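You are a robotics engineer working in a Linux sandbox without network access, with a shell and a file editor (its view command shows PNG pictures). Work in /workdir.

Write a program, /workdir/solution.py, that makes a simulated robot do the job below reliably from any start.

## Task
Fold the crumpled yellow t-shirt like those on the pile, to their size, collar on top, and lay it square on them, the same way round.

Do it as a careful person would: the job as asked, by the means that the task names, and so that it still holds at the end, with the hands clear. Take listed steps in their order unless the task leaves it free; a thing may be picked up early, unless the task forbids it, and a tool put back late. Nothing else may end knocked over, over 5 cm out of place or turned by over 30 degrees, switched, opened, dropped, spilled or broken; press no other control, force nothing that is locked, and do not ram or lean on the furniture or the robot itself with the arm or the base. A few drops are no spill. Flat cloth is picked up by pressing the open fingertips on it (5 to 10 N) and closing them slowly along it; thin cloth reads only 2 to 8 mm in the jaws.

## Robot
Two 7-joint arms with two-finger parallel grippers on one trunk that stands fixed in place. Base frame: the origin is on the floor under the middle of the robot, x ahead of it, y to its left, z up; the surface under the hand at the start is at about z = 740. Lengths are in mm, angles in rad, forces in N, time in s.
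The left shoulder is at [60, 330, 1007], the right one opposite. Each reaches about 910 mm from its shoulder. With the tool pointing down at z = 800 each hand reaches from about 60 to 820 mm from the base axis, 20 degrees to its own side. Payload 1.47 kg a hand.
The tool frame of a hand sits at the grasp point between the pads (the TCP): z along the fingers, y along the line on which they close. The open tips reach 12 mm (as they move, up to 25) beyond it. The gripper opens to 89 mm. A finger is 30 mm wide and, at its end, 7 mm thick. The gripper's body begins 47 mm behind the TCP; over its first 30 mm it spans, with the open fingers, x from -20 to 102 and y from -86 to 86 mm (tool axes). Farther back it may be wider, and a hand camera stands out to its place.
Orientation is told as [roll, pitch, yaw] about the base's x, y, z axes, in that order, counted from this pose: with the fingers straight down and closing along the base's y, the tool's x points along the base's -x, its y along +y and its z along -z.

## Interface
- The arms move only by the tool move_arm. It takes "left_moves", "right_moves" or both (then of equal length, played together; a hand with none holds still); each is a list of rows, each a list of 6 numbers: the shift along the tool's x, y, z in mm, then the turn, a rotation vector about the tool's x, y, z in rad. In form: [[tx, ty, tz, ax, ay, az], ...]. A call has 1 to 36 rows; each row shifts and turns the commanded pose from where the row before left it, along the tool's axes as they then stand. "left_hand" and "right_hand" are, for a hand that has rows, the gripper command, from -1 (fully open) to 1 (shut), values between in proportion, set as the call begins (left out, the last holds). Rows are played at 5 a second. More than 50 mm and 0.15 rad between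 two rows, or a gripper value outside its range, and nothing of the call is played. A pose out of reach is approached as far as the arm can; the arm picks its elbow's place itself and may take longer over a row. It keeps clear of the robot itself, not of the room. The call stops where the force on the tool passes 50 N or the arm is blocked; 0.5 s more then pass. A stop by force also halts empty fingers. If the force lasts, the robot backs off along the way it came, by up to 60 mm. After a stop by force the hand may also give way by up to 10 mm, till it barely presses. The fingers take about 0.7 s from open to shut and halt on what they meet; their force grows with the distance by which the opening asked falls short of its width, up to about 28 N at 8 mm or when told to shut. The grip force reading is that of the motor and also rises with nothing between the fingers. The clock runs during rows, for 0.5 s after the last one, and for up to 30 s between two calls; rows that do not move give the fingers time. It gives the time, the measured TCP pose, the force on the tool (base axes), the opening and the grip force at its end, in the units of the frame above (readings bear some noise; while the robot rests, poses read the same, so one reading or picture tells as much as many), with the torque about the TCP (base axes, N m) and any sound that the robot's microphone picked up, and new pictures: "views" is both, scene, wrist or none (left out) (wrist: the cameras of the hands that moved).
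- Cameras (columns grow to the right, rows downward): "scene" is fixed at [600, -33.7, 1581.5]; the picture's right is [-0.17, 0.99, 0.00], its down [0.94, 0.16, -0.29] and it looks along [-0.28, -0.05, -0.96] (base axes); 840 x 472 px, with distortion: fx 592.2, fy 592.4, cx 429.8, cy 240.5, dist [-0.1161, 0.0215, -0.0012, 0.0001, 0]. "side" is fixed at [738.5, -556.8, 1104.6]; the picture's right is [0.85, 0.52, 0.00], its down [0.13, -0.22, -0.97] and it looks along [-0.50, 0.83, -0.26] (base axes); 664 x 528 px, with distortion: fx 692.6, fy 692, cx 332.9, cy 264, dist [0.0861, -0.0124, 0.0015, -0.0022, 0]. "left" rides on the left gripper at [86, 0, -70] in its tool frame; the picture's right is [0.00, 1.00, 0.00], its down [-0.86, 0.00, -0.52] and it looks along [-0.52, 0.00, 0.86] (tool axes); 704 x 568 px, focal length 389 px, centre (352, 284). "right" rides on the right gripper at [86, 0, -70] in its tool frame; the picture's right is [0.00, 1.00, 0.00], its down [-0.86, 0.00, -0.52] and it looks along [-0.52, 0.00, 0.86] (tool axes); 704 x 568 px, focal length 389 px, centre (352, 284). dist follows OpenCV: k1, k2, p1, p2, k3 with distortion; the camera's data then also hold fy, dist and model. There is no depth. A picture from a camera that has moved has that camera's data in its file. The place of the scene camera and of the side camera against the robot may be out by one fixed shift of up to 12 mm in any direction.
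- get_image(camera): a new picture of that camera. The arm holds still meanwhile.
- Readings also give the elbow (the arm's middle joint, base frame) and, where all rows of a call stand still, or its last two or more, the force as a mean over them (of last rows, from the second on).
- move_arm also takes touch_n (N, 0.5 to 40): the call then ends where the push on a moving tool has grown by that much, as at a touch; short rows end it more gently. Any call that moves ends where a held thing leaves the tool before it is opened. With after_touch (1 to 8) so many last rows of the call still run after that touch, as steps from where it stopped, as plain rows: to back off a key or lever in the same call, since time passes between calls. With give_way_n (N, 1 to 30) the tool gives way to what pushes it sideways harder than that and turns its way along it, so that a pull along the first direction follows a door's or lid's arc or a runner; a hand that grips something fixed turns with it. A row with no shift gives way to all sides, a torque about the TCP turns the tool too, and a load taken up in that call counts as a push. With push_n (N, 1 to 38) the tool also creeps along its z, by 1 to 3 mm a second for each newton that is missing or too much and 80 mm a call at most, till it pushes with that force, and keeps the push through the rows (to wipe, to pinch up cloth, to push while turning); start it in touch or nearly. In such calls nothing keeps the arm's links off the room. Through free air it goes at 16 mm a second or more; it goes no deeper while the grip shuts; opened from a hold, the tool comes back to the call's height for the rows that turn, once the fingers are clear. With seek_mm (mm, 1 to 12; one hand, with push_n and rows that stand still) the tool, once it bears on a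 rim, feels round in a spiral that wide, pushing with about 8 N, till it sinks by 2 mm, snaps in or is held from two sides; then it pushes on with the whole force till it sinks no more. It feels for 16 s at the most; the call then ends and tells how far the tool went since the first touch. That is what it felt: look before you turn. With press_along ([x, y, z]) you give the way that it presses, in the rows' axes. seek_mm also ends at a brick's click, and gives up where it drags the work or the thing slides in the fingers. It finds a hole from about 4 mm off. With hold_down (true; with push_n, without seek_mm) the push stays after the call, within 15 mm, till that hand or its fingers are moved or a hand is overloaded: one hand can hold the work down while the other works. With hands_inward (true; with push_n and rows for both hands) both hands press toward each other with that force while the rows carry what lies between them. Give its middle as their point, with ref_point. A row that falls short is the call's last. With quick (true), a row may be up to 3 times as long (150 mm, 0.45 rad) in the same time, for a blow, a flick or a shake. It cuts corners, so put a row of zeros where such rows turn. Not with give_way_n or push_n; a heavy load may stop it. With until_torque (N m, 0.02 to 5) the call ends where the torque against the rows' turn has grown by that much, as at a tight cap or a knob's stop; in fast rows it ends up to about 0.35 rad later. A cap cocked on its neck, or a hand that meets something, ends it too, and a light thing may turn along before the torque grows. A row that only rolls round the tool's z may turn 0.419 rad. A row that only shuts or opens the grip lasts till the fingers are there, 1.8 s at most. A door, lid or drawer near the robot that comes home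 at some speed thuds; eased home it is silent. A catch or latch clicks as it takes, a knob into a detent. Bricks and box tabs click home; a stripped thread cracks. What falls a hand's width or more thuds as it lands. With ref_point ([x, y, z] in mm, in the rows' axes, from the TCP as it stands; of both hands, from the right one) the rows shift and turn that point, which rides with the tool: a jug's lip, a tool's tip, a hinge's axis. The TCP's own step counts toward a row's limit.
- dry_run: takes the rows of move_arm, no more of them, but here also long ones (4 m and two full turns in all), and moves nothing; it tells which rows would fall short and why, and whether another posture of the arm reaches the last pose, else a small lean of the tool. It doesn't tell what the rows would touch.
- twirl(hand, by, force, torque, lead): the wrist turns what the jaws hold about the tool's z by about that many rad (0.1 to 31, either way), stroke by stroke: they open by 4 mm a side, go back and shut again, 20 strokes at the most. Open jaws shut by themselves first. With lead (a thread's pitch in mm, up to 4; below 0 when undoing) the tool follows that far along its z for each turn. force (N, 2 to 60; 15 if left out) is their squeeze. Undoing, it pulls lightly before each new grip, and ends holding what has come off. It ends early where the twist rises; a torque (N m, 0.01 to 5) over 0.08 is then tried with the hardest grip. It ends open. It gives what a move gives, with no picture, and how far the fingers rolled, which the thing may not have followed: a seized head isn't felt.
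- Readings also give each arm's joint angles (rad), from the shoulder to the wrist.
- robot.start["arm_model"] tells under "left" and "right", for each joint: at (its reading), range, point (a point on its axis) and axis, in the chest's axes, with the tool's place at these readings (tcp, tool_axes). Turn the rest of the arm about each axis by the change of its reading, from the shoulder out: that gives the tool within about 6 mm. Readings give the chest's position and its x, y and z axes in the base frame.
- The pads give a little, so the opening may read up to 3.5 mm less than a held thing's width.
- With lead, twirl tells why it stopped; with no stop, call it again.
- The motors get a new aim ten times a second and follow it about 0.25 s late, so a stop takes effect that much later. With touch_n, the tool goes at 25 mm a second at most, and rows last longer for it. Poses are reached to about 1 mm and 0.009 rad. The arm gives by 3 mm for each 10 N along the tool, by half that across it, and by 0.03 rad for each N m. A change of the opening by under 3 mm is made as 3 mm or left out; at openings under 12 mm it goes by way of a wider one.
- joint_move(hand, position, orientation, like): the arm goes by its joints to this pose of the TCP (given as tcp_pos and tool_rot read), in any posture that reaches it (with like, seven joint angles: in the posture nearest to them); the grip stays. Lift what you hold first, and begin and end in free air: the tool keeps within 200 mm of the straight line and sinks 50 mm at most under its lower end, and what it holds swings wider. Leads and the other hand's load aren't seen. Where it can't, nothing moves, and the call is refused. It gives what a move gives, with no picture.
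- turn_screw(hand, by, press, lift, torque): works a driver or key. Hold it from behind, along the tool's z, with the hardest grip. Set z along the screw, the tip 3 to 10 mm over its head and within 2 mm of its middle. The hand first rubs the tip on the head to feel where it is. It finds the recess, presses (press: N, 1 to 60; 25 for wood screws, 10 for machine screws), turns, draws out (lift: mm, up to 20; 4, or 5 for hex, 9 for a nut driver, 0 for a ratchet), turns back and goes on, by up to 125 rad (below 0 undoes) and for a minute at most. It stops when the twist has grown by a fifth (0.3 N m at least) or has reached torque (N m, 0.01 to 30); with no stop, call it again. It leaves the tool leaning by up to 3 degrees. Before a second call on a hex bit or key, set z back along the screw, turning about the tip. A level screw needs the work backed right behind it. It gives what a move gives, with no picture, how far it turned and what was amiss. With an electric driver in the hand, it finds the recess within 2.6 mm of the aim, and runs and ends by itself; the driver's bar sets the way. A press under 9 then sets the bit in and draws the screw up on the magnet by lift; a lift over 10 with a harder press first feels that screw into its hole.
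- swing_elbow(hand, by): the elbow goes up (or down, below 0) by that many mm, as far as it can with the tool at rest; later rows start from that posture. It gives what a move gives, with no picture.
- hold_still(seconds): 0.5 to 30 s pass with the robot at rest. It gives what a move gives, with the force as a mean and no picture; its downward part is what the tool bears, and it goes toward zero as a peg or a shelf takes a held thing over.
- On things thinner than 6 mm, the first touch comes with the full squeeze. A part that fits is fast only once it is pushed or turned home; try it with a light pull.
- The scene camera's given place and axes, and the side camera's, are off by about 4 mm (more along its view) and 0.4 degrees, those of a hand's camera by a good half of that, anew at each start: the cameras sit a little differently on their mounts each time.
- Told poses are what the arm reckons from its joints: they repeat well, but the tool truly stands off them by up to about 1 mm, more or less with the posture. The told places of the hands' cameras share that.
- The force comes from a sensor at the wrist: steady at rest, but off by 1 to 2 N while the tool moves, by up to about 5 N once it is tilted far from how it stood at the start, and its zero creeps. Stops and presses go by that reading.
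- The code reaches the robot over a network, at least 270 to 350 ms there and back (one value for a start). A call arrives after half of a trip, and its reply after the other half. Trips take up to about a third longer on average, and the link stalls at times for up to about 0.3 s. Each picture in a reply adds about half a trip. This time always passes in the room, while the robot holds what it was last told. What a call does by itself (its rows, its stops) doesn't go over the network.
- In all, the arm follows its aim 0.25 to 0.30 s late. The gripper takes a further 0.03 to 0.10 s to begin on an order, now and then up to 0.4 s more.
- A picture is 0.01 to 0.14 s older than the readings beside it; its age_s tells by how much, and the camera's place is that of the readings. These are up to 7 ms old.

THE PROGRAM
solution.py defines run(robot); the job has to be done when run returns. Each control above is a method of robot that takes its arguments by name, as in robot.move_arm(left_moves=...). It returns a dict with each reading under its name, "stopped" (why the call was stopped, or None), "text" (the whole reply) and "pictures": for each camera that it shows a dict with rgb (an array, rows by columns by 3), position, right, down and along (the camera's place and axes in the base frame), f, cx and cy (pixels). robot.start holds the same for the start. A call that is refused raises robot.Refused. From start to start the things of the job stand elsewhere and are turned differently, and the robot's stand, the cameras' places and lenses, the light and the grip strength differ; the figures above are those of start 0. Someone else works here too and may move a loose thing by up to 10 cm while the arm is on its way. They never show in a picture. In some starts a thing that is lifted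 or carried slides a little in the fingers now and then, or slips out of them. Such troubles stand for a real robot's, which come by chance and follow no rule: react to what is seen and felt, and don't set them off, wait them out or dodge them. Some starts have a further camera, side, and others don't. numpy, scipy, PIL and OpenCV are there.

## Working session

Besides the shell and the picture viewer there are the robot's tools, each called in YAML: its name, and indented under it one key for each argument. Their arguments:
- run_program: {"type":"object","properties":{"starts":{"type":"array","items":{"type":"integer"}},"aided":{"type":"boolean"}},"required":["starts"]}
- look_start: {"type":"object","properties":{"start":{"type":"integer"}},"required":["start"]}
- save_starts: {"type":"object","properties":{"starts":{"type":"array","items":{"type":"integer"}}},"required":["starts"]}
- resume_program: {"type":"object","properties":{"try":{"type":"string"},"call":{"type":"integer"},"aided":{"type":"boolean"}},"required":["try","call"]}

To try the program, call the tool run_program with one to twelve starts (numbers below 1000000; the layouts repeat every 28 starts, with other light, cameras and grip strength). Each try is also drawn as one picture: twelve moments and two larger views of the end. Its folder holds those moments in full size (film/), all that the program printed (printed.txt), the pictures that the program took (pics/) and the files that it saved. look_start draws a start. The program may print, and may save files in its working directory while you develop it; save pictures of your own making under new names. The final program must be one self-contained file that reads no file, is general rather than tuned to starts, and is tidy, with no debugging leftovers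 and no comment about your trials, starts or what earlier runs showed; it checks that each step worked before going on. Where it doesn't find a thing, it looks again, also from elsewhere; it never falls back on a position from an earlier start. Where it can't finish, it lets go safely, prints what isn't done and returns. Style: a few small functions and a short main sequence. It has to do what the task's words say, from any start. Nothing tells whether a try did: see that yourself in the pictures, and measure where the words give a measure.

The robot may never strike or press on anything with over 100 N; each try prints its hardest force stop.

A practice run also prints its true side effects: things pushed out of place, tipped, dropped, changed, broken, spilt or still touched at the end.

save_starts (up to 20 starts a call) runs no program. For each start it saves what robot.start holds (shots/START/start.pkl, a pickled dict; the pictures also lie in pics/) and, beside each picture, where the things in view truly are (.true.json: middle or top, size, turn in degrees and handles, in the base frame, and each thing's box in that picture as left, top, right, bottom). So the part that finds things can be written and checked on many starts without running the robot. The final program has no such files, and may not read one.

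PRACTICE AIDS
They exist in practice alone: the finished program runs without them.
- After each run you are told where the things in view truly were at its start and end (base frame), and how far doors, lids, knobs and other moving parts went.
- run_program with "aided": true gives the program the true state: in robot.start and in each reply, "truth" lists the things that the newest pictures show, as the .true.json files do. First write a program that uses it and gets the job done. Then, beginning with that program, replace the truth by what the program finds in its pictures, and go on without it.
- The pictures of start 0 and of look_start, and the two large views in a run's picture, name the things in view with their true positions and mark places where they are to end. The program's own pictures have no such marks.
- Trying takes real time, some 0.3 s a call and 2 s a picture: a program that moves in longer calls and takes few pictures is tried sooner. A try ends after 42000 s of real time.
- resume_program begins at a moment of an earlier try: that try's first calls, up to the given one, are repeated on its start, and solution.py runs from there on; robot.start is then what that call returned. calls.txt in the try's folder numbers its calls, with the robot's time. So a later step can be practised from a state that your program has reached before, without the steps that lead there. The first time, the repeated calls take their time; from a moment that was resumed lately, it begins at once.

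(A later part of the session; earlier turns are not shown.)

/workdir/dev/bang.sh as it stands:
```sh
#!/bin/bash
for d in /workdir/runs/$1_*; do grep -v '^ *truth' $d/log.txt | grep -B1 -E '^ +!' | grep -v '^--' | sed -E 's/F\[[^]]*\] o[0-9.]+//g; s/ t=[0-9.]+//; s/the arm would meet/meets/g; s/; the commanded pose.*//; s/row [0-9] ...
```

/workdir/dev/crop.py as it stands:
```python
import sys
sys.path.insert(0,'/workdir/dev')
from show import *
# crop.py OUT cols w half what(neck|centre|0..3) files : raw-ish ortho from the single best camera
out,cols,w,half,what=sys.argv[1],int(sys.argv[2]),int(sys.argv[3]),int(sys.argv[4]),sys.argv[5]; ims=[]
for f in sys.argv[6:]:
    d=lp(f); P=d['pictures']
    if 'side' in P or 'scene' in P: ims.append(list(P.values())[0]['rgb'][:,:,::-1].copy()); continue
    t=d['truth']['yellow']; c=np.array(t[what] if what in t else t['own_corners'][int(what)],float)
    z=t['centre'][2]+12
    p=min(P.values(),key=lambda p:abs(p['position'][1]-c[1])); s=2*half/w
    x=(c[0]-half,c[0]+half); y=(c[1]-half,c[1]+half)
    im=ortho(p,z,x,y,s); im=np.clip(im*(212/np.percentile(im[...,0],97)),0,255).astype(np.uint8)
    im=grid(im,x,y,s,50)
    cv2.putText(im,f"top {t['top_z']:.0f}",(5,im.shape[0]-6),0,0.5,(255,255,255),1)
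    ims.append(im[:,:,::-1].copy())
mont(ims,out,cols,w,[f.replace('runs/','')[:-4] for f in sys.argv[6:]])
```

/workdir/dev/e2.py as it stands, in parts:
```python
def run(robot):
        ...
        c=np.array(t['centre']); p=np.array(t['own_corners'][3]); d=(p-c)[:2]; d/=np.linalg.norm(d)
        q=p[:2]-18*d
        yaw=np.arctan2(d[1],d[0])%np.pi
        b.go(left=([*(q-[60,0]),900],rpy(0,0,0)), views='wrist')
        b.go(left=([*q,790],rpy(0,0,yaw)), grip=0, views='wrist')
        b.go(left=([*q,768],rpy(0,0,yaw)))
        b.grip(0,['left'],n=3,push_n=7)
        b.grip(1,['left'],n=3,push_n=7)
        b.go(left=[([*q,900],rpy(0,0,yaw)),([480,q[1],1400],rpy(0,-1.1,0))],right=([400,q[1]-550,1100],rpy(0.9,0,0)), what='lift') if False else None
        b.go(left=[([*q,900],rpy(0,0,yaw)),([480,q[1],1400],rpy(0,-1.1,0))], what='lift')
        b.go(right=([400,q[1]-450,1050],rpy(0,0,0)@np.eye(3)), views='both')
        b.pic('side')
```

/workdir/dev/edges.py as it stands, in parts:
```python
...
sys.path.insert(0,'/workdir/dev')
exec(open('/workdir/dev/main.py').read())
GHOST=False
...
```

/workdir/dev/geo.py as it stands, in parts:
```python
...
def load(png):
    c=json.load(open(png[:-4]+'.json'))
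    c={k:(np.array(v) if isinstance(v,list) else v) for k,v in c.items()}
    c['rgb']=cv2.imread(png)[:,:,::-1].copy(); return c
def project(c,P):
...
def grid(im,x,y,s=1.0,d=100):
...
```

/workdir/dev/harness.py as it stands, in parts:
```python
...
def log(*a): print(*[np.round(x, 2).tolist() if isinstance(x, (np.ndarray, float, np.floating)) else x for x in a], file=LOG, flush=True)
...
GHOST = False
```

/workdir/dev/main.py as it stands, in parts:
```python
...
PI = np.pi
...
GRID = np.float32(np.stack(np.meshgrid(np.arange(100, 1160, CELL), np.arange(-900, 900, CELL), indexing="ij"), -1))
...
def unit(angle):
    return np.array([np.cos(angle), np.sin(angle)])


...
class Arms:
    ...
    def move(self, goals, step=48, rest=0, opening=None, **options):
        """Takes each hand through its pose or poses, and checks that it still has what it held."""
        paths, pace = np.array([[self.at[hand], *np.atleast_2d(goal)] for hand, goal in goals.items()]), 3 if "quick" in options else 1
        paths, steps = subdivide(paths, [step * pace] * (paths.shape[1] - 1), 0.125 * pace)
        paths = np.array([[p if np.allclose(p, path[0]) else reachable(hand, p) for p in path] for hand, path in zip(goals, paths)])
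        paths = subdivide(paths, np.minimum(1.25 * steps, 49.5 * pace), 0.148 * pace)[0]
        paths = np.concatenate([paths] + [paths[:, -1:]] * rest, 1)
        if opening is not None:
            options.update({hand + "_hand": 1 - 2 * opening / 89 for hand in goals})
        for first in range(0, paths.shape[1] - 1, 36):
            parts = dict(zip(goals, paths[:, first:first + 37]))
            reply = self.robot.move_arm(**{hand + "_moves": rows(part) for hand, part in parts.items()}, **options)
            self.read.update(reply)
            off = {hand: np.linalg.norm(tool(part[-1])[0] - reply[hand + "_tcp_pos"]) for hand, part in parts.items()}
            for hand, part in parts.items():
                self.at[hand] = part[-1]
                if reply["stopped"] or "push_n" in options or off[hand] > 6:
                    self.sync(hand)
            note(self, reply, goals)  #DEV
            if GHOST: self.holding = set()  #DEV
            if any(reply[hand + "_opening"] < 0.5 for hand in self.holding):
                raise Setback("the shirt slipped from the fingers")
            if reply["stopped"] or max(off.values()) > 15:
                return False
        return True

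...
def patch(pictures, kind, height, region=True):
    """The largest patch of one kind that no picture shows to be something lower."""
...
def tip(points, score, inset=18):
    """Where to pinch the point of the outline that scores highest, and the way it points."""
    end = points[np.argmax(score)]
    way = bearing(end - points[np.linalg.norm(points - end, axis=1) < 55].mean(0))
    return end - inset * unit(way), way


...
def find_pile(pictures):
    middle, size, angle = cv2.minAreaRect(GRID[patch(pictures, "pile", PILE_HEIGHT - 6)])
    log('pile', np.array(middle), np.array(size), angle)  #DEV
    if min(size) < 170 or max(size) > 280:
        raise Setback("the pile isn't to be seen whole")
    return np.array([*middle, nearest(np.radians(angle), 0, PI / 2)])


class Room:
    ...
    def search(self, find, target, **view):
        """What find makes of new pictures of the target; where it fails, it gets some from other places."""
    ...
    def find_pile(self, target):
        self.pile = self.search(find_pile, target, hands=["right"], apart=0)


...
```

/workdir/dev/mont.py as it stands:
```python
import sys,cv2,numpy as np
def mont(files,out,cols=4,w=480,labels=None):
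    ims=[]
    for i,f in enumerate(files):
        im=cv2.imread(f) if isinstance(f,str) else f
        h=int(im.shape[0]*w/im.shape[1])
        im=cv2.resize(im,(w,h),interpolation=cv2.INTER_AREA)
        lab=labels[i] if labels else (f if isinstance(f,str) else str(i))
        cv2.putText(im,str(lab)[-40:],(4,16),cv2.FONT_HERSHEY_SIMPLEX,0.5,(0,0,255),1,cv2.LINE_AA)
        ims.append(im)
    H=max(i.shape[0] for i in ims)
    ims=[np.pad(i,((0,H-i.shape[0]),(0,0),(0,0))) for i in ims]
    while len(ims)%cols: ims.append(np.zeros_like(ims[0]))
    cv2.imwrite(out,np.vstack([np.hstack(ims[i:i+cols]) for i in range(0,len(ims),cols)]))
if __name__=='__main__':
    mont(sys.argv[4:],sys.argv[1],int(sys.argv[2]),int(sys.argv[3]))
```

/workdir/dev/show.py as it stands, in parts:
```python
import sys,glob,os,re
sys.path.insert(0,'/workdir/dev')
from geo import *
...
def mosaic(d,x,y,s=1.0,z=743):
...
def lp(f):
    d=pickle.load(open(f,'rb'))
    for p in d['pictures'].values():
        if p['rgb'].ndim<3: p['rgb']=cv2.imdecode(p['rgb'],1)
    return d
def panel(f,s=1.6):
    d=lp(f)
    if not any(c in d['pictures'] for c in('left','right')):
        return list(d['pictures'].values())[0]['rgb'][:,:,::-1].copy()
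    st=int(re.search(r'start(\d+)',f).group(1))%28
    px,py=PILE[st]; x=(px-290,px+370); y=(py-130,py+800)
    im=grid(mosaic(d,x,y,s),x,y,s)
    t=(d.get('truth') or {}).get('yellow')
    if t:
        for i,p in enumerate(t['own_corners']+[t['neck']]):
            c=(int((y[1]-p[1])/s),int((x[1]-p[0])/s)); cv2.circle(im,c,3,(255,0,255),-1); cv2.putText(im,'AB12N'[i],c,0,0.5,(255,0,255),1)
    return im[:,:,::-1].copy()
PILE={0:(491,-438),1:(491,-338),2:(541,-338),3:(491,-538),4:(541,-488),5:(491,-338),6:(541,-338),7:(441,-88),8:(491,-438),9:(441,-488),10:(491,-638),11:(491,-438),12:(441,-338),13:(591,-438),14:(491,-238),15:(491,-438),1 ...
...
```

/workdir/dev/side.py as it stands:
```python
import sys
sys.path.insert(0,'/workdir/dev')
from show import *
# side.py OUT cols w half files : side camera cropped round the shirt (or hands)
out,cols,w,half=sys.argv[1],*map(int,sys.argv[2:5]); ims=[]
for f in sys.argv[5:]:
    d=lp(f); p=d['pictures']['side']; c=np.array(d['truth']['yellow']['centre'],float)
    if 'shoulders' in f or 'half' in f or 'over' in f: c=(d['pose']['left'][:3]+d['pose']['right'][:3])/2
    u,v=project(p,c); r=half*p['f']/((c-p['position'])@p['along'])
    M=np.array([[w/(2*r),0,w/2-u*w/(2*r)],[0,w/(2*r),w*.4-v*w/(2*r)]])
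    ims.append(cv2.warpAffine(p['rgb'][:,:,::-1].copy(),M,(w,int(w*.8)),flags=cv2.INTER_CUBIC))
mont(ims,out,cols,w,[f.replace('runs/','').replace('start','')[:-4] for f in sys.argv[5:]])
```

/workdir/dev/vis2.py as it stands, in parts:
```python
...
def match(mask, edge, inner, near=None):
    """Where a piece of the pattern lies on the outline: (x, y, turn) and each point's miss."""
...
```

```bash
cd /workdir
cat > dev/seq.py <<'EOF'
import sys
sys.path.insert(0,'/workdir/dev')
from show import *
# seq.py OUT cols w files: tight mosaics with truth marks and the next pinch points
out,cols,w=sys.argv[1],*map(int,sys.argv[2:4]); ims=[]; fs=sys.argv[4:]
for f in fs:
    d=lp(f); t=d['truth']['yellow']; P=np.array(t['own_corners']+[t['neck']]); c=t['centre']
    s=640/w; x=(c[0]-280,c[0]+280); y=(c[1]-320,c[1]+320)
    im=mosaic(d,x,y,s); im=np.clip(im*(212/np.percentile(im[...,0],97)),0,255).astype(np.uint8); im=grid(im,x,y,s)
    Q=lambda p:(int((y[1]-p[1])/s),int((x[1]-p[0])/s))
    for i,p in enumerate(P): cv2.circle(im,Q(p),3,(255,0,255),-1); cv2.putText(im,'AB12N'[i],Q(p),0,0.55,(255,0,255),2)
    last=None; pts=[]
    for l in open(os.path.dirname(f)+'/log.txt'):
        m=re.match(r'\[(\d+)\] (\S+)',l)
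        if not m or int(m.group(1))<=d['call']: continue
        if 'look' in m.group(2): break
        if m.group(2).endswith('pinch'): pts=[eval(q) for q in re.findall(r'\| [lr] (\[[^]]*\])',l)]
    for p in pts: cv2.circle(im,Q(p),7,(0,0,255),2)
    ims.append(im[:,:,::-1].copy())
mont(ims,out,cols,w,[f.split('start')[1][:-4] for f in fs])
EOF
python3 dev/seq.py /tmp/a.png 6 255 $(ls runs/028_start313/v*.pkl | grep -E 'take|survey' | sed -n 6,17p) $(ls runs/028_start326/v*.pkl | grep -E 'take|survey' | sed -n 3,14p)
```

```text
(no output)
```

View /tmp/a.png

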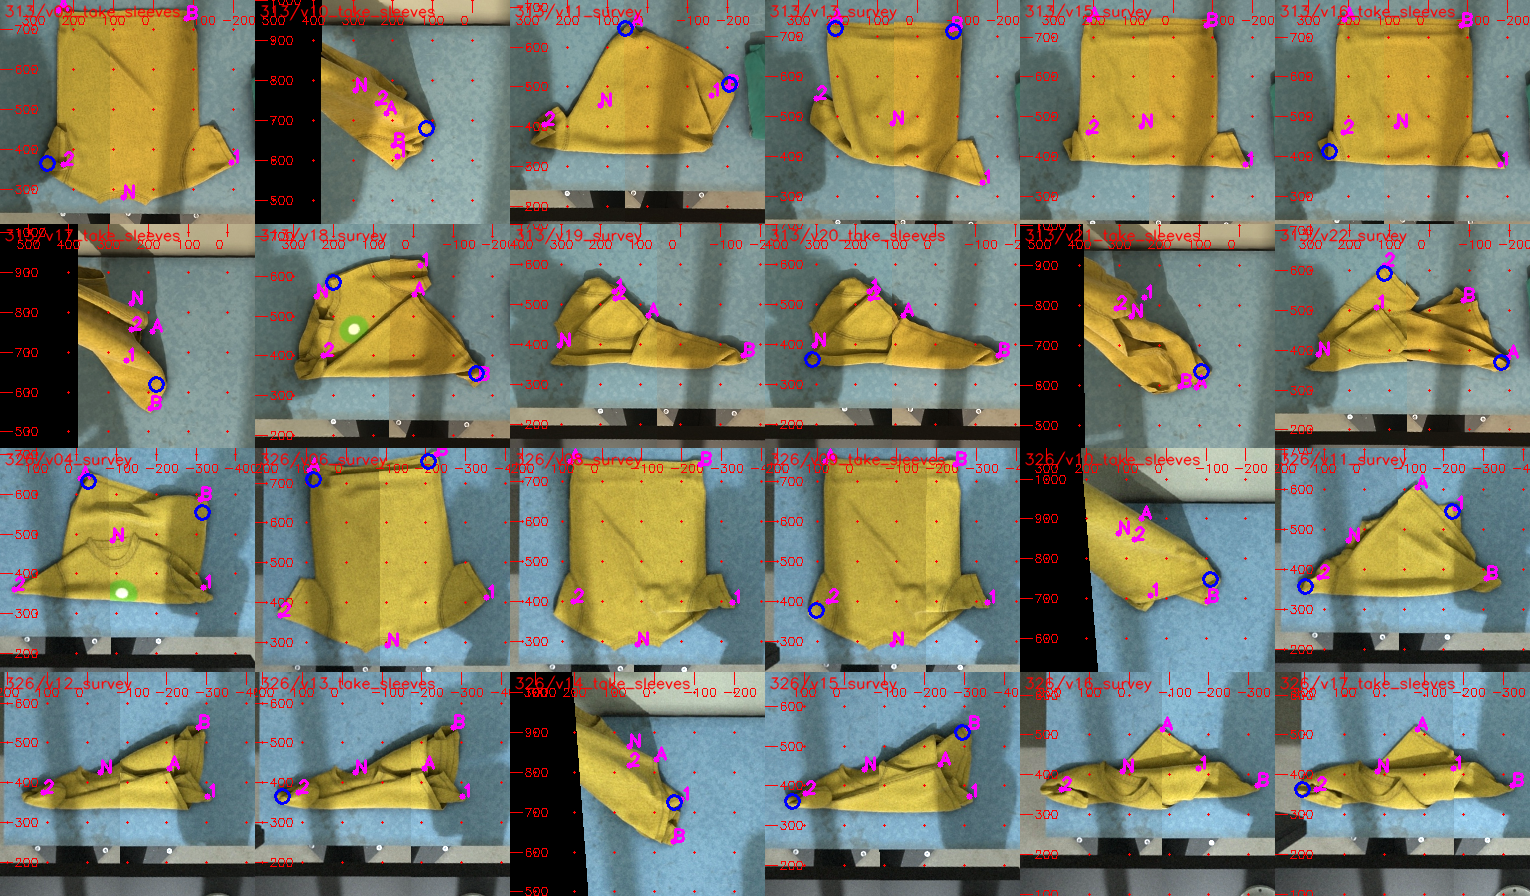

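```bash
cd /workdir && python3 dev/seq.py /tmp/a.png 6 255 runs/027_start{283,290}/v04*.pkl runs/028_start{313,318,326}/v04*.pkl runs/027_start{294,285,287,292,295,299,301,302,303}/v04*.pkl runs/028_start{308,309,312,315,321,329}/v04*.pkl runs/028_start{320,335}/v0[45]*.pkl
```

```text
(no output)
```

View /tmp/a.png

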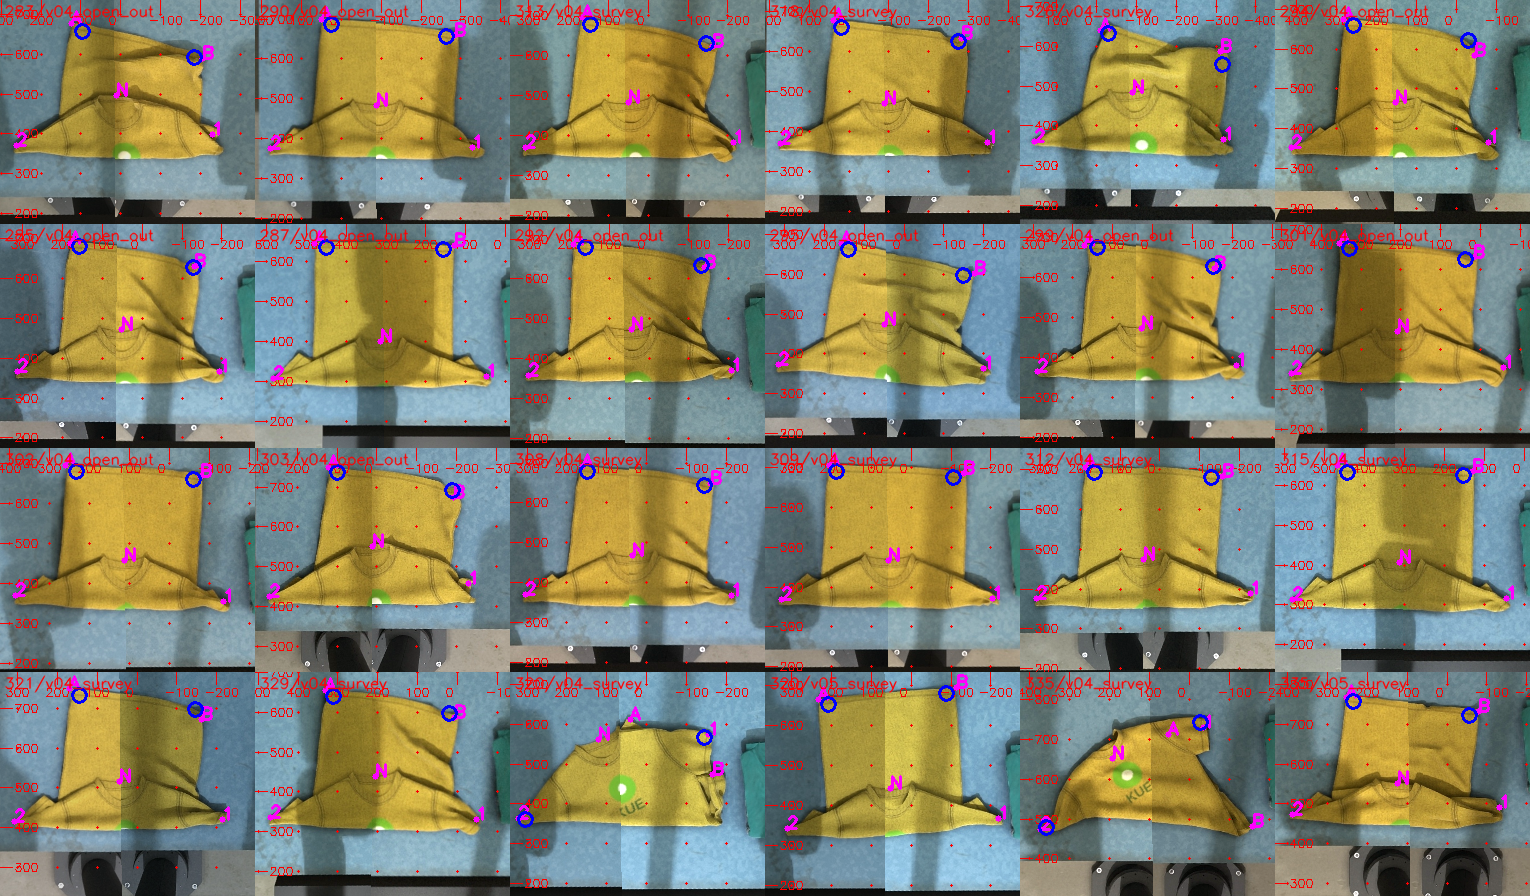

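```bash
cd /workdir && cat > dev/whip.py <<'EOF'
import sys,glob,re,numpy as np
for d in sorted(sum([glob.glob(f'/workdir/runs/{r}_*') for r in sys.argv[1:]],[])):
    L=open(d+'/log.txt').read().split('\n'); idx=[i for i,l in enumerate(L) if re.match(r'\[\d+\] \S*lift_hem t=',l)]
    for k in range(0,len(idx)-2,3):
        a,b,c=(L[i] for i in idx[k:k+3]); t=lambda l:float(re.search(r't=([\d.]+)',l).group(1))
        tops=next(l for l in L[idx[k]:] if l.startswith('tops')); v=np.array(eval(re.search(r'\[.*\]',tops).group(0)))
        tr=[l for l in L[:idx[k]] if 'truth' in l][-1]; neck=eval(re.search(r'neck (\[.*?\])',tr).group(1)); C=eval(re.search(r'\[\[.*\]\]',tr).group(0))
        print(d[-3:],k//3,'dt %.1f'%(t(b)-t(a)),re.findall(r'\| [lr] (\[[^]]*\])',b),'neck',neck[0],'hem',C[0][0],C[1][0],'slv',C[3][0],C[2][0],'tuck',(v-[36,10,-10,2,-10,10,36]).tolist())
EOF
python3 dev/whip.py 027 028 | sed "s/'//g; s/, /,/g"
```

```text
283 0 dt 1.9 [[313,181,1038],[247,-102,1038]] neck 498 hem 677 594 slv 370 397 tuck [23,24,22,16,34,41,36]
285 0 dt 1.9 [[310,224,1047],[255,-62,1047]] neck 471 hem 692 632 slv 367 366 tuck [2,2,2,1,7,10,3]
287 0 dt 1.8 [[241,455,1064],[238,160,1064]] neck 403 hem 645 636 slv 310 316 tuck [3,-1,-4,5,-3,0,2]
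290 0 dt 2.7 [[314,67,1044],[282,-226,1044]] neck 486 hem 700 658 slv 376 377 tuck [12,24,38,22,33,21,9]
292 0 dt 2.0 [[308,219,1047],[262,-73,1047]] neck 473 hem 689 629 slv 357 370 tuck [4,2,-1,0,1,0,-10]
294 0 dt 1.9 [[294,309,1039],[255,17,1039]] neck 468 hem 676 596 slv 352 366 tuck [11,21,21,-1,-8,-5,-12]
295 0 dt 2.2 [[313,219,1038],[250,-71,1038]] neck 474 hem 674 603 slv 373 364 tuck [-5,-6,1,-2,-1,0,-6]
299 0 dt 1.9 [[311,200,1042],[263,-92,1042]] neck 474 hem 684 624 slv 364 379 tuck [2,-1,2,0,-1,5,-1]
301 0 dt 1.9 [[278,362,1048],[252,70,1048]] neck 447 hem 669 627 slv 339 356 tuck [0,1,4,4,0,0,-2]
302 0 dt 1.9 [[295,261,1057],[277,-34,1057]] neck 460 hem 700 662 slv 372 355 tuck [-8,-6,-1,-1,-2,-2,-4]
303 0 dt 2.1 [[372,155,1038],[327,-135,1038]] neck 552 hem 750 681 slv 427 457 tuck [-15,-4,1,16,9,2,-8]
308 0 dt 1.9 [[307,195,1045],[272,-99,1045]] neck 469 hem 691 647 slv 371 367 tuck [-4,0,5,2,-3,4,2]
309 0 dt 1.9 [[307,208,1056],[292,-89,1056]] neck 470 hem 705 680 slv 369 373 tuck [-1,1,0,-1,-1,-6,-10]
309 1 dt 1.8 [[309,250,1067],[278,-42,1067]] neck 444 hem 681 714 slv 359 375 tuck [-11,-12,13,-1,13,17,13]
309 2 dt 1.9 [[329,230,1038],[252,-58,1038]] neck 511 hem 685 601 slv 363 444 tuck [5,21,59,59,89,75,57]
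309 3 dt 2.9 [[315,212,1078],[314,-81,1078]] neck 377 hem 740 725 slv 362 409 tuck [2,20,60,64,90,74,55]
309 4 dt 2.8 [[269,215,1051],[296,-79,1051]] neck 432 hem 661 681 slv 361 367 tuck [-3,4,18,7,9,13,10]
312 0 dt 2.2 [[307,180,1056],[296,-113,1056]] neck 479 hem 709 679 slv 377 390 tuck [-9,-4,-3,8,-1,-5,-8]
313 0 dt 1.9 [[313,208,1040],[265,-84,1040]] neck 484 hem 695 624 slv 369 383 tuck [1,4,8,5,27,16,4]
313 1 dt 2.1 [[314,218,1078],[305,-79,1078]] neck 271 hem 746 711 slv 368 346 tuck [0,-1,10,2,1,3,-7]
313 2 dt 2.1 [[337,220,1038],[195,-41,1038]] neck 455 hem 661 505 slv 406 477 tuck [129,126,132,115,124,93,54]
313 3 dt 1.9 [[328,214,1063],[322,-83,1063]] neck 483 hem 740 717 slv 544 337 tuck [83,106,120,108,123,99,74]
315 0 dt 2.6 [[242,453,1062],[234,161,1062]] neck 410 hem 650 629 slv 316 319 tuck [-1,3,4,-1,-10,-3,-5]
315 1 dt 2.2 [[206,461,1045],[228,164,1045]] neck 372 hem 588 607 slv 294 298 tuck [1,4,10,-2,3,7,6]
317 0 dt 1.9 [[290,221,1038],[265,-77,1038]] neck 447 hem 624 640 slv 380 371 tuck [18,19,13,3,11,6,1]
318 0 dt 2.0 [[302,63,1038],[268,-231,1038]] neck 473 hem 675 625 slv 371 374 tuck [12,17,28,5,3,7,-2]
318 1 dt 3.1 [[316,75,1078],[309,-221,1078]] neck 277 hem 739 724 slv 374 369 tuck [10,4,7,6,5,10,4]
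318 2 dt 2.0 [[296,42,1038],[276,-252,1038]] neck 447 hem 640 614 slv 386 373 tuck [0,0,6,1,1,3,-1]
320 0 dt 2.0 [[264,171,1061],[294,-126,1061]] neck 444 hem 668 696 slv 343 368 tuck [-2,-4,-1,0,1,2,4]
321 0 dt 2.1 [[359,193,1047],[323,-100,1047]] neck 517 hem 750 681 slv 414 421 tuck [-7,1,5,20,11,4,-6]
321 1 dt 1.9 [[316,209,1038],[349,-83,1038]] neck 520 hem 657 688 slv 420 419 tuck [8,10,6,12,9,6,7]
326 0 dt 1.9 [[313,61,1038],[234,-226,1038]] neck 483 hem 645 588 slv 361 369 tuck [7,5,28,6,29,21,8]
326 1 dt 2.1 [[307,22,1078],[352,-269,1078]] neck 293 hem 736 769 slv 368 414 tuck [10,11,10,15,22,23,32]
329 0 dt 2.0 [[273,364,1042],[232,70,1042]] neck 441 hem 653 590 slv 336 331 tuck [2,4,7,2,1,4,-1]
335 0 dt 2.7 [[409,275,1038],[374,-20,1038]] neck 549 hem 769 727 slv 474 490 tuck [-14,-6,3,8,-4,-9,-9]
```

```bash
cd /workdir && cat > dev/sidetop.py <<'EOF'
import sys
sys.path.insert(0,'/workdir/dev')
from show import *
out,cols,w,half=sys.argv[1],*map(int,sys.argv[2:5]); ims=[]; names=[]
for f in sys.argv[5:]:
    d=lp(f); p=d['pictures']['side']; t=d['truth']['yellow']; c=np.array(t['neck'],float)+(60,0,30)
    print(f.split('start')[1],t['neck'],t['own_corners'][2:], 'edge',PILE[int(f.split('start')[1][:3])%28][0]-251)
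    u,v=project(p,c); r=half*p['f']/((c-p['position'])@p['along'])
    if not(0<u<664 and 0<v<528): continue
    M=np.array([[w/(2*r),0,w/2-u*w/(2*r)],[0,w/(2*r),w*.45-v*w/(2*r)]])
    ims.append(cv2.warpAffine(p['rgb'][:,:,::-1].copy(),M,(w,int(w*.75)),flags=cv2.INTER_CUBIC)); names.append(f.split('start')[1][:-4])
mont(ims,out,cols,w,names)
EOF
python3 dev/sidetop.py /tmp/a.png 4 380 260 $(ls runs/027_start{283,290,294}/v05_top.pkl runs/028_start{313,318,326}/v05_top.pkl runs/027_start{292,295,299,303}/v05_top.pkl runs/028_start{308,309}/v05_top.pkl 2>/dev/null)
```

```text
283/v05_top.pkl [282.0, 44.0, 745.0] [[192.0, -155.0, 729.0], [319.0, 263.0, 741.0]] edge 240
290/v05_top.pkl [297.0, -90.0, 742.0] [[295.0, -321.0, 752.0], [331.0, 174.0, 741.0]] edge 240
292/v05_top.pkl [224.0, 105.0, 742.0] [[137.0, -144.0, 742.0], [337.0, 303.0, 753.0]] edge 190
294/v05_top.pkl [237.0, 180.0, 731.0] [[176.0, -42.0, 669.0], [306.0, 426.0, 741.0]] edge 240
295/v05_top.pkl [255.0, 87.0, 746.0] [[198.0, -134.0, 702.0], [336.0, 319.0, 745.0]] edge 240
299/v05_top.pkl [219.0, 60.0, 736.0] [[239.0, -166.0, 715.0], [335.0, 299.0, 749.0]] edge 240
303/v05_top.pkl [317.0, 20.0, 597.0] [[344.0, -182.0, 678.0], [293.0, 195.0, 666.0]] edge 340
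308/v05_top.pkl [254.0, 56.0, 742.0] [[237.0, -195.0, 744.0], [328.0, 308.0, 741.0]] edge 240
309/v05_top.pkl [246.0, 79.0, 742.0] [[258.0, -184.0, 748.0], [318.0, 319.0, 742.0]] edge 240
313/v05_top.pkl [264.0, 74.0, 742.0] [[213.0, -140.0, 674.0], [331.0, 314.0, 744.0]] edge 240
318/v05_top.pkl [279.0, -87.0, 742.0] [[270.0, -324.0, 741.0], [321.0, 181.0, 741.0]] edge 240
326/v05_top.pkl [268.0, -61.0, 747.0] [[198.0, -266.0, 723.0], [302.0, 165.0, 746.0]] edge 240
```

View /tmp/a.png

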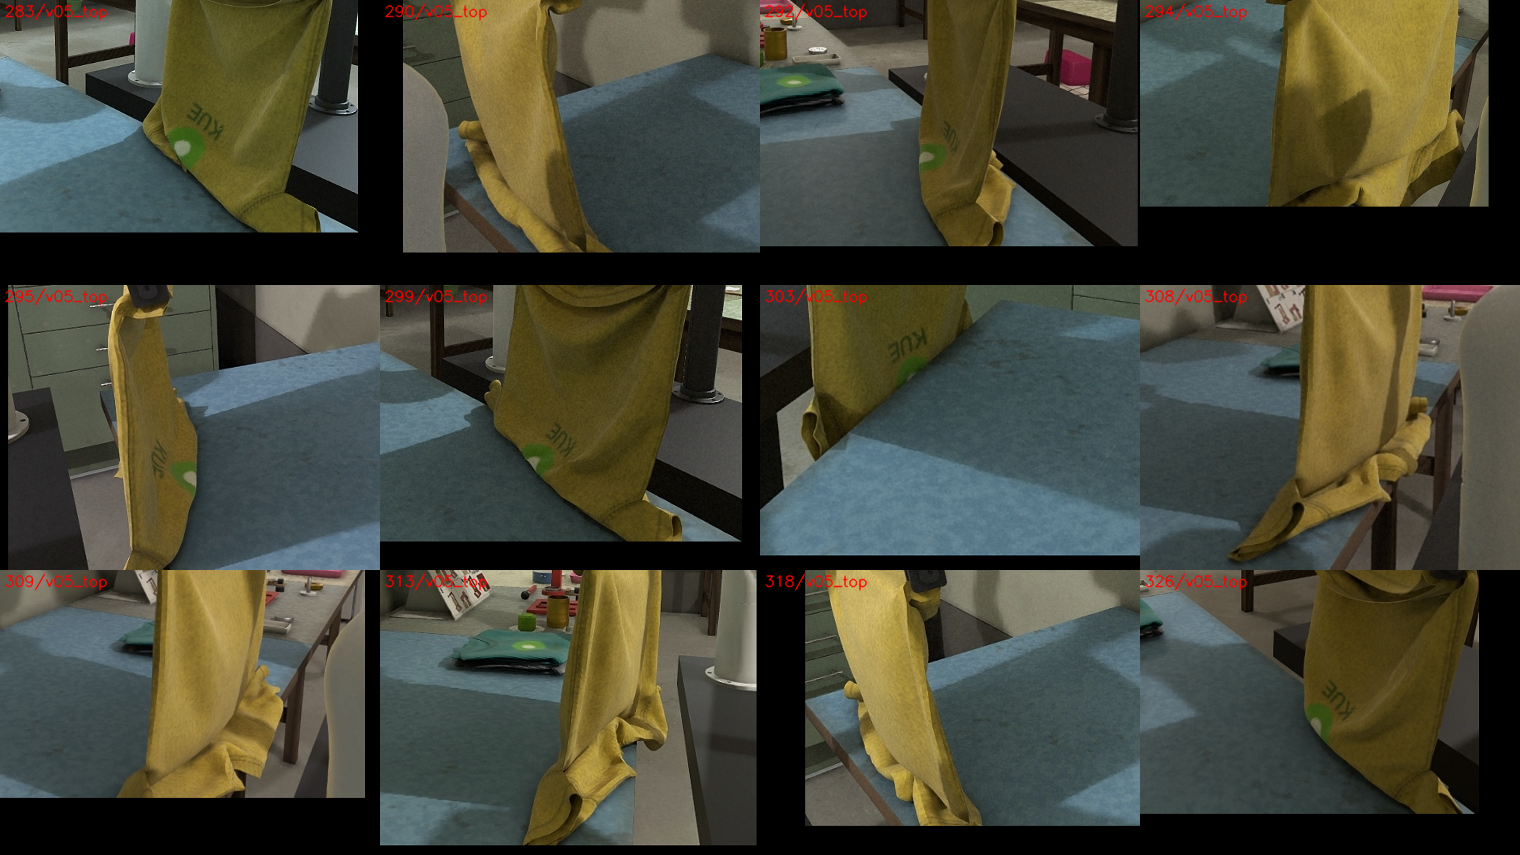

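```bash
cd /workdir && cat > dev/tails.py <<'EOF'
import sys,glob
sys.path.insert(0,'/workdir/dev')
from show import *
exec(open('/workdir/dev/main.py').read().replace('if GHOST','if False'))
def log(*a): pass
fs=sys.argv[1:]; ims=[]
for f in fs:
    d=lp(f); pics=list(d['pictures'].values())
    st=int(re.search(r'start(\d+)',f).group(1))%28; px,py=PILE[st]
    pts=GRID[patch(pics,'shirt',4,GRID[...,1]>py-200)]
    picks=[tip(pts,pts@unit(0.6+PI+o))[0] for o in (0.8,0,-0.5)]; c=picks[1]+(50,10)
    x=(c[0]-130,c[0]+130); y=(c[1]-140,c[1]+140); s=1.1
    im=mosaic(d,x,y,s); im=np.clip(im*(212/np.percentile(im[...,0],97)),0,255).astype(np.uint8)
    t=d['truth']['yellow']
    P=lambda p:(int((y[1]-p[1])/s),int((x[1]-p[0])/s))
    for i,p in enumerate(t['own_corners']):
        if p[2]<800: cv2.circle(im,P(p),3,(255,0,255),-1); cv2.putText(im,'AB12N'[i],P(p),0,0.6,(255,0,255),2)
    for p,col in zip(picks,((0,0,255),(255,255,255),(255,0,0))): cv2.circle(im,P(p),6,col,2)
    ims.append(im[:,:,::-1].copy())
mont(ims,'/tmp/a.png',8,190,[f.split('start')[1][:3]+' L%d'%(int(f.split('start')[1][:3])%28) for f in fs])
EOF
python3 dev/tails.py runs/027_*/v03*.pkl runs/028_*/v03*.pkl; grep -B3 -A1 -i 'force' runs/028_start308/log.txt | grep -v truth | sed -E 's/J\[[^]]*\]//g' | tail -6 | cut -c1-260
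```

```text
      ! setback forced
[85] let_go.release t=196.9 | l [506, 162, 1212] [-1.57, 0.33, 0.0] F[0.0, 0.2, 0.1] o29.6  | r [506, -239, 1212] [1.57, 0.33, 0.0] F[0.2, -0.1, 0.4] o30.3 
--
[208] open_out.open_out.retake_sleeves.pinch t=537.9 | r [418, -168, 746] [-0.91, -0.0, -0.0] F[0.4, -0.3, 5.6] o39.6  | l [366, 251, 739] [1.67, 0.0, -0.0] F[1.1, -0.3, 5.0] o40.0 
[209] open_out.open_out.retake_sleeves.pinch t=539.3 | r [420, -166, 747] [-0.91, -0.0, 0.0] F[1.2, 0.9, 4.5] o6.7  | l [365, 251, 740] [1.67, -0.0, 0.0] F[-0.6, -0.3, 2.3] o4.4 
      ! stopped in row 1 (left hand): the force on the tool passed its limit at 57 N (the readings are from after the stop); the commanded pose is now the measured one
```

View /tmp/a.png

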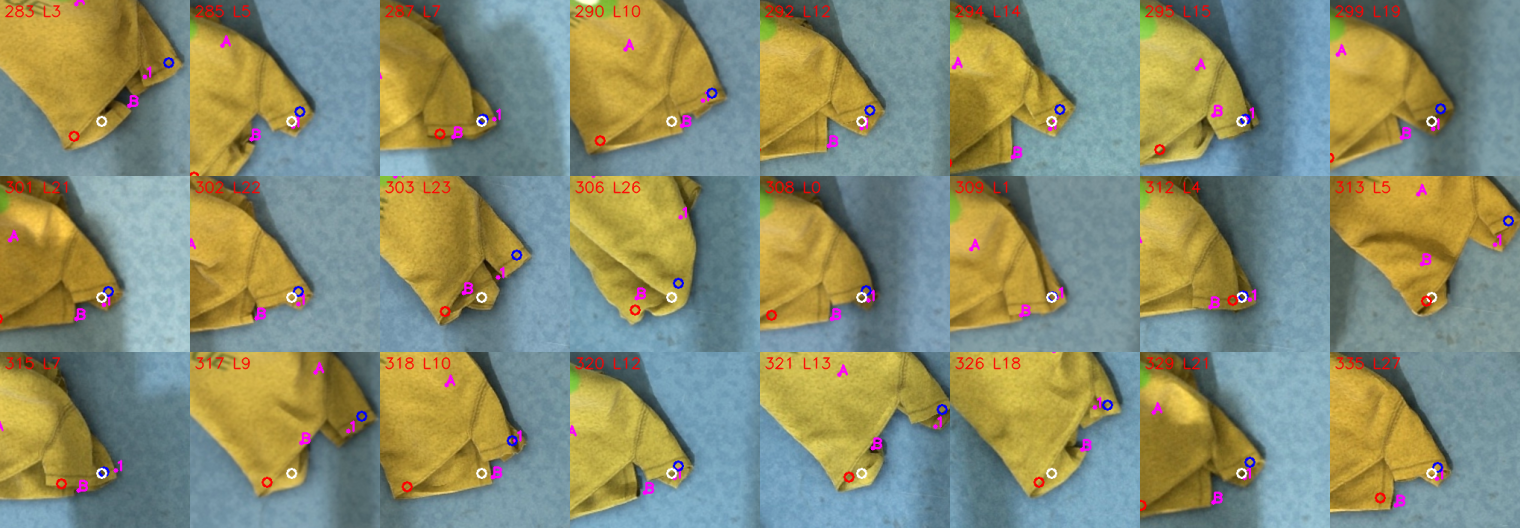

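```bash
cd /workdir && python3 dev/crop.py /tmp/a.png 4 380 170 centre $(for s in 335 312 318 320 329 321 315 309; do ls runs/028_start$s/v*_inspect_pile.pkl | head -1; done) && python3 dev/side.py /tmp/b.png 6 255 160 $(for s in 335 318 320 321 315 309; do ls runs/028_start$s/v*_end.pkl 2>/dev/null; done) && python3 -c "
import cv2,numpy as np
a=cv2.imread('/tmp/a.png');b=cv2.imread('/tmp/b.png');b=cv2.resize(b,(a.shape[1],int(b.shape[0]*a.shape[1]/b.shape[1])));cv2.imwrite('/tmp/a.png',np.vstack([a,b]))"
```

```text
(no output)
```

View /tmp/a.png

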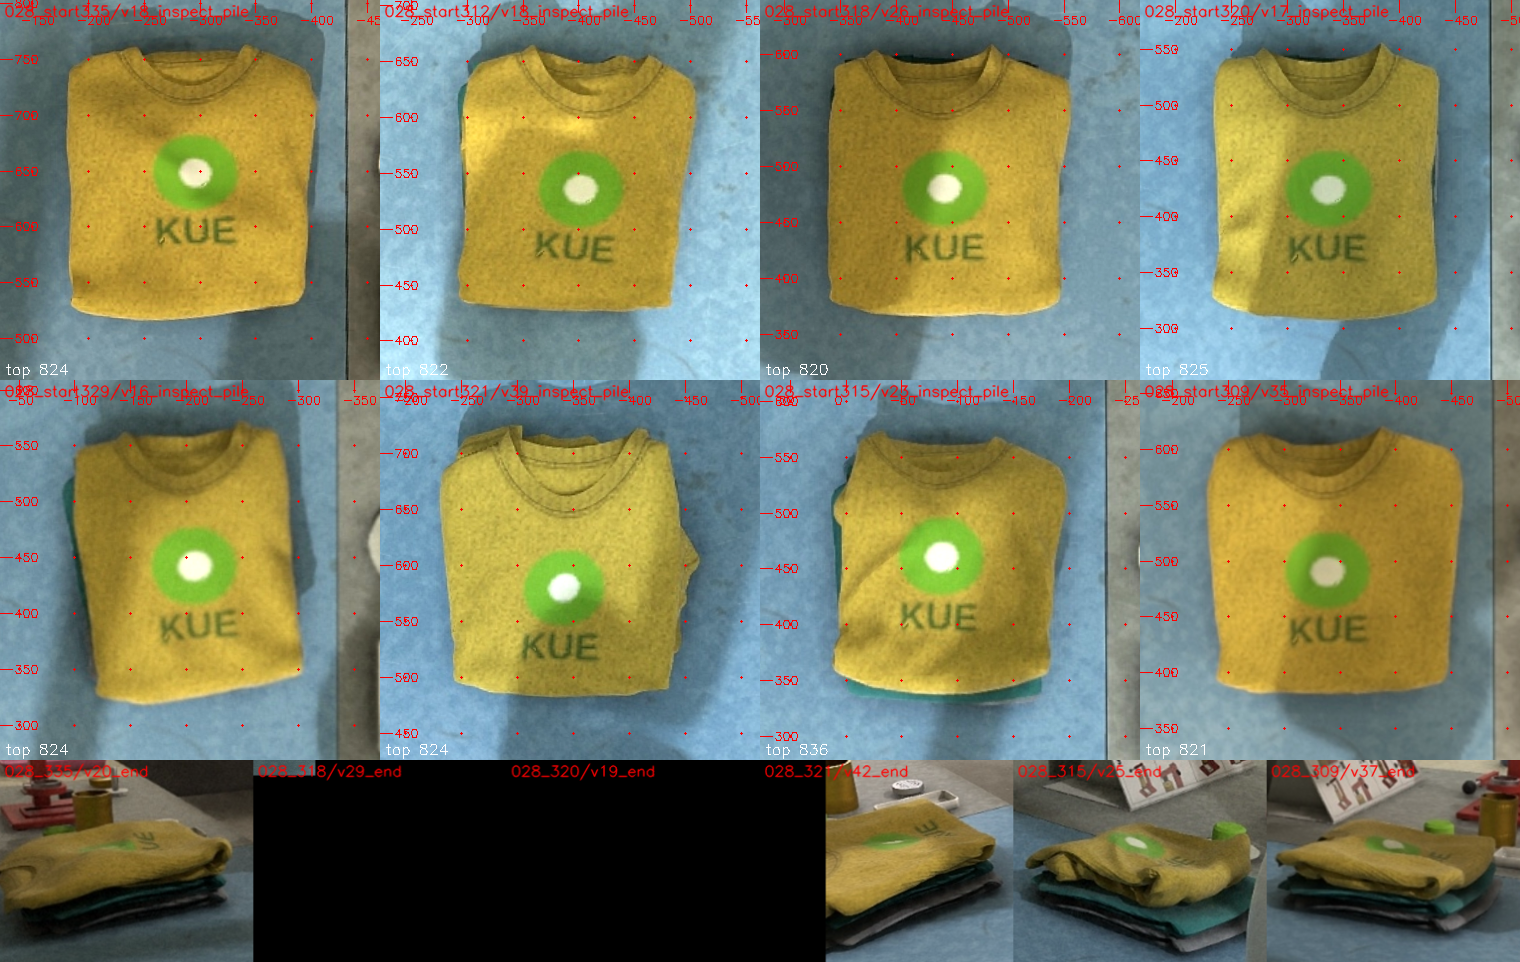

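```bash
cd /workdir && cat > dev/pilefit.py <<'EOF'
import sys,glob
sys.path.insert(0,'/workdir/dev')
from show import *
exec(open('/workdir/dev/main.py').read().replace('if GHOST','if False'))
def log(*a): pass
ims=[];names=[];E=[]
for f in sys.argv[1:]:
    d=lp(f); pics=list(d['pictures'].values()); t=d['truth']['teal']
    p=find_pile(pics); e=[*(p[:2]-t['centre'][:2]),np.degrees(p[2])-(t['turn']+90 if 'turn' in t else 0)]; E.append(e)
    if abs(e[2])>2.5 or abs(e[0])>8 or abs(e[1])>8:
        print(f[5:],np.round(e,1)); m=patch(pics,'pile',35); x=(p[0]-170,p[0]+170); y=(p[1]-170,p[1]+170); s=1
        im=mosaic(d,x,y,s,775).copy()
        for q in GRID[m&~ndimage.binary_erosion(m)]: cv2.circle(im,(int((y[1]-q[1])/s),int((x[1]-q[0])/s)),0,(255,0,255),-1)
        ims.append(im[:,:,::-1].copy()); names.append(f[5:-4])
print(np.mean(E,0).round(1),np.std(E,0).round(1),len(E),t)
if ims: mont(ims[:8],'/tmp/a.png',4,340,names[:8])
EOF
python3 dev/pilefit.py runs/02[3578]_*/v*find_pile.pkl; grep -E '^pile|stack t=' runs/028_start329/log.txt | sed -E 's/J\[[^]]*\]//g' | cut -c1-200
```

```text
023_start10/v13_find_pile.pkl [ 3.3 -0.6  3.1]
025_start10/v14_find_pile.pkl [ 2.7 -0.7  4.1]
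027_start290/v14_find_pile.pkl [-1.   0.2  3.1]
028_start329/v12_find_pile.pkl [0.4 1.2 8. ]
[-0.2  1.7  0.8] [2.3 2.1 1.3] 58 {'name': 'folded teal t-shirt', 'centre': [641.0, -288.0, 771.0], 'size': [215.0, 244.0, 21.0], 'yaw': -89.0, 'tilt': 0, 'foot_top_z': [761.0, 781.0]}
pile [440.14, -186.28] [233.72, 209.11] 1.47
pile [447.46, -196.02] [232.93, 207.13] 9.16
[97] stack t=240.9 | l [365, 178, 1040] [-1.65, 0.42, 0.0] F[-1.4, -0.7, -0.8] o6.7  | r [353, 32, 1040] [-1.65, -0.11, 0.0] F[-0.1, 0.4, -0.4] o6.4 
[99] stack t=245.7 | l [600, -102, 1049] [-1.41, 0.64, 0.0] F[-1.9, -1.8, -1.0] o6.4  | r [624, -247, 1049] [-1.41, -0.11, 0.0] F[0.0, 0.4, -0.3] o6.4 
[100] stack t=250.4 | l [340, -144, 813] [-1.41, 0.64, 0.7] F[-1.7, -4.3, 0.6] o6.1  | r [363, -289, 813] [-1.41, -0.23, 0.44] F[0.2, 0.9, 0.0] o6.4 
[104] stack t=257.1 | l [313, -21, 981] [-1.41, 0.64, 0.7] F[-1.9, -3.2, 0.2] o36.0 
```

View /tmp/a.png

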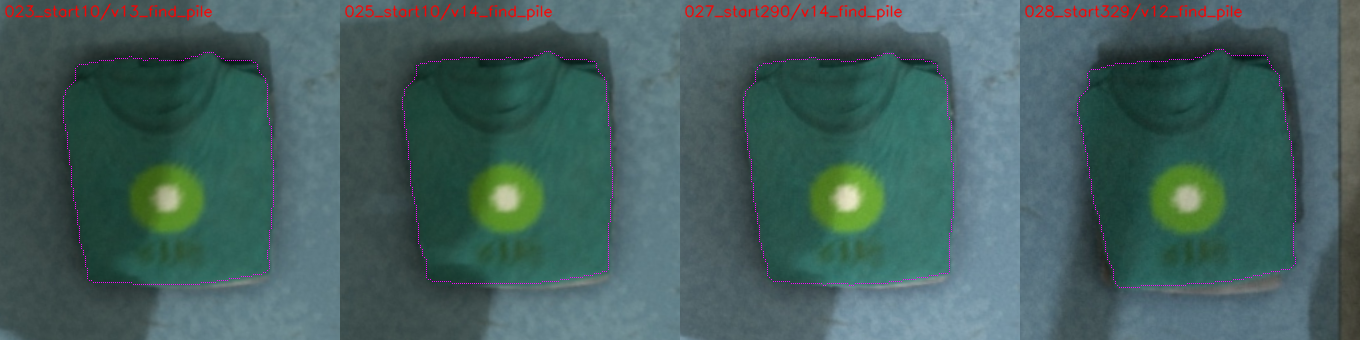

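```bash
cd /workdir && cat > dev/teal.py <<'EOF'
import sys,glob,pickle,os
for d in sorted(sum([glob.glob(f'/workdir/runs/{r}_*') for r in sys.argv[1:]],[])):
    last=None; out=[]
    for f in sorted(glob.glob(d+'/v*.pkl')):
        T=pickle.load(open(f,'rb'))['truth']; t=T.get('teal'); g=T.get('grey')
        if not t: continue
        now=(*map(int,t['centre'][:2]),int(t['yaw']+89))
        if last and now!=last: out.append(f"{os.path.basename(f)[:-4]}{now}"+(f"g({int(t['centre'][0]-g['centre'][0])},{int(t['centre'][1]-g['centre'][1])},{int(t['yaw']-g['yaw'])})" if g else ''))
        last=now
    if out: print(d[14:],' '.join(out).replace(', ',','))
EOF
python3 dev/teal.py 025 027 028; grep -E 'fold_side' runs/028_start329/log.txt | sed -E 's/J\[[^]]*\]//g' | cut -c1-190 | sed -n 4,12p
```

```text
025_start10 v13_slid(493,-449,3)g(-1,6,2) v20_slid(497,-639,0)g(-1,-16,0)
025_start13 v12_slid(591,-351,2)g(0,6,3) v19_slid(592,-430,2)g(-3,-5,1)
025_start23 v12_slid(593,-354,0)g(1,7,2) v19_slid(599,-538,-1)g(2,-7,1)
025_start3 v12_slid(493,-439,0)g(2,8,3) v19_slid(497,-526,0)g(2,-8,2)
027_start283 v13_slid(492,-442,0)g(2,6,2) v19_slid(494,-532,1)g(1,-8,2)
027_start290 v13_slid(492,-447,3)g(-1,4,3) v19_slid(495,-636,0)g(-2,-15,1)
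027_start295 v15_on(489,-438,1)g(2,7,3)
027_start303 v13_slid(594,-339,0)g(2,7,3) v19_slid(602,-525,-1)g(2,-12,2)
028_start312 v13_slid(544,-393,0)g(2,7,3) v19_slid(548,-483,0)g(2,-7,3) v21_take_sleeves(549,-483,0)g(3,-7,3)
028_start318 v21_slid(494,-442,0)g(1,7,2) v27_slid(500,-630,0)g(7,-181,2)
028_start321 v13_slid(592,-347,2)g(1,7,2) v17_slid(594,-436,1)g(-3,-14,1) v34_slid(601,-345,-3)g(2,3,-1) v40_slid(609,-439,1)g(0,-10,0)
028_start329 v07_over(447,-196,7)g(6,1,8) v17_take_sleeves(448,-196,7)g(7,1,8)
[47] fold_sides.fold_sides.fold_side.pinch t=121.1 | r [336, 0, 742] [-0.05, 0.09, 0.01] F[-1.0, -0.6, 7.6] o36.0  | l [672, 68, 744] [-0.05, 0.1, 0.0] F[-1.7, 0.3, 7.7] o35.7 
[48] fold_sides.fold_sides.fold_side.pinch t=127.0 | r [337, 1, 743] [-0.05, 0.09, 0.01] F[-0.1, 0.6, 7.6] o5.2  | l [673, 68, 744] [-0.05, 0.11, -0.0] F[-0.7, 0.6, 7.5] o6.4 
[49] fold_sides.fold_sides.fold_side t=133.0 | r [340, 59, 829] [-0.05, 0.09, 0.19] F[0.1, -0.3, 0.0] o3.2  | l [668, 30, 758] [-0.05, 0.09, -0.7] F[-2.3, -1.6, -0.5] o4.1 
[51] fold_sides.fold_sides.fold_side.release t=134.8 | l [668, 30, 758] [-0.05, 0.09, -0.7] F[-2.3, -1.7, -0.4] o29.9 
[52] fold_sides.fold_sides.fold_side.release t=136.3 | l [665, 59, 852] [-0.05, 0.09, -0.7] F[-2.6, -1.4, -0.9] o29.9 
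[53] fold_sides.fold_sides.fold_side.go t=139.6 | l [577, 554, 1040] [-0.05, 0.3, 0.0] F[-0.2, -0.8, 0.6] o29.9 
[54] fold_sides.fold_sides.fold_side t=142.3 | r [341, 91, 758] [-0.06, 0.09, -0.55] F[-0.1, 0.0, 0.1] o3.2 
[55] fold_sides.fold_sides.fold_side.release t=143.8 | r [341, 91, 758] [-0.06, 0.09, -0.55] F[-0.2, -0.1, 0.1] o29.9 
[56] fold_sides.fold_sides.fold_side.release t=145.3 | r [343, 116, 826] [-0.06, 0.09, -0.55] F[0.0, -0.1, -0.1] o29.9 
```

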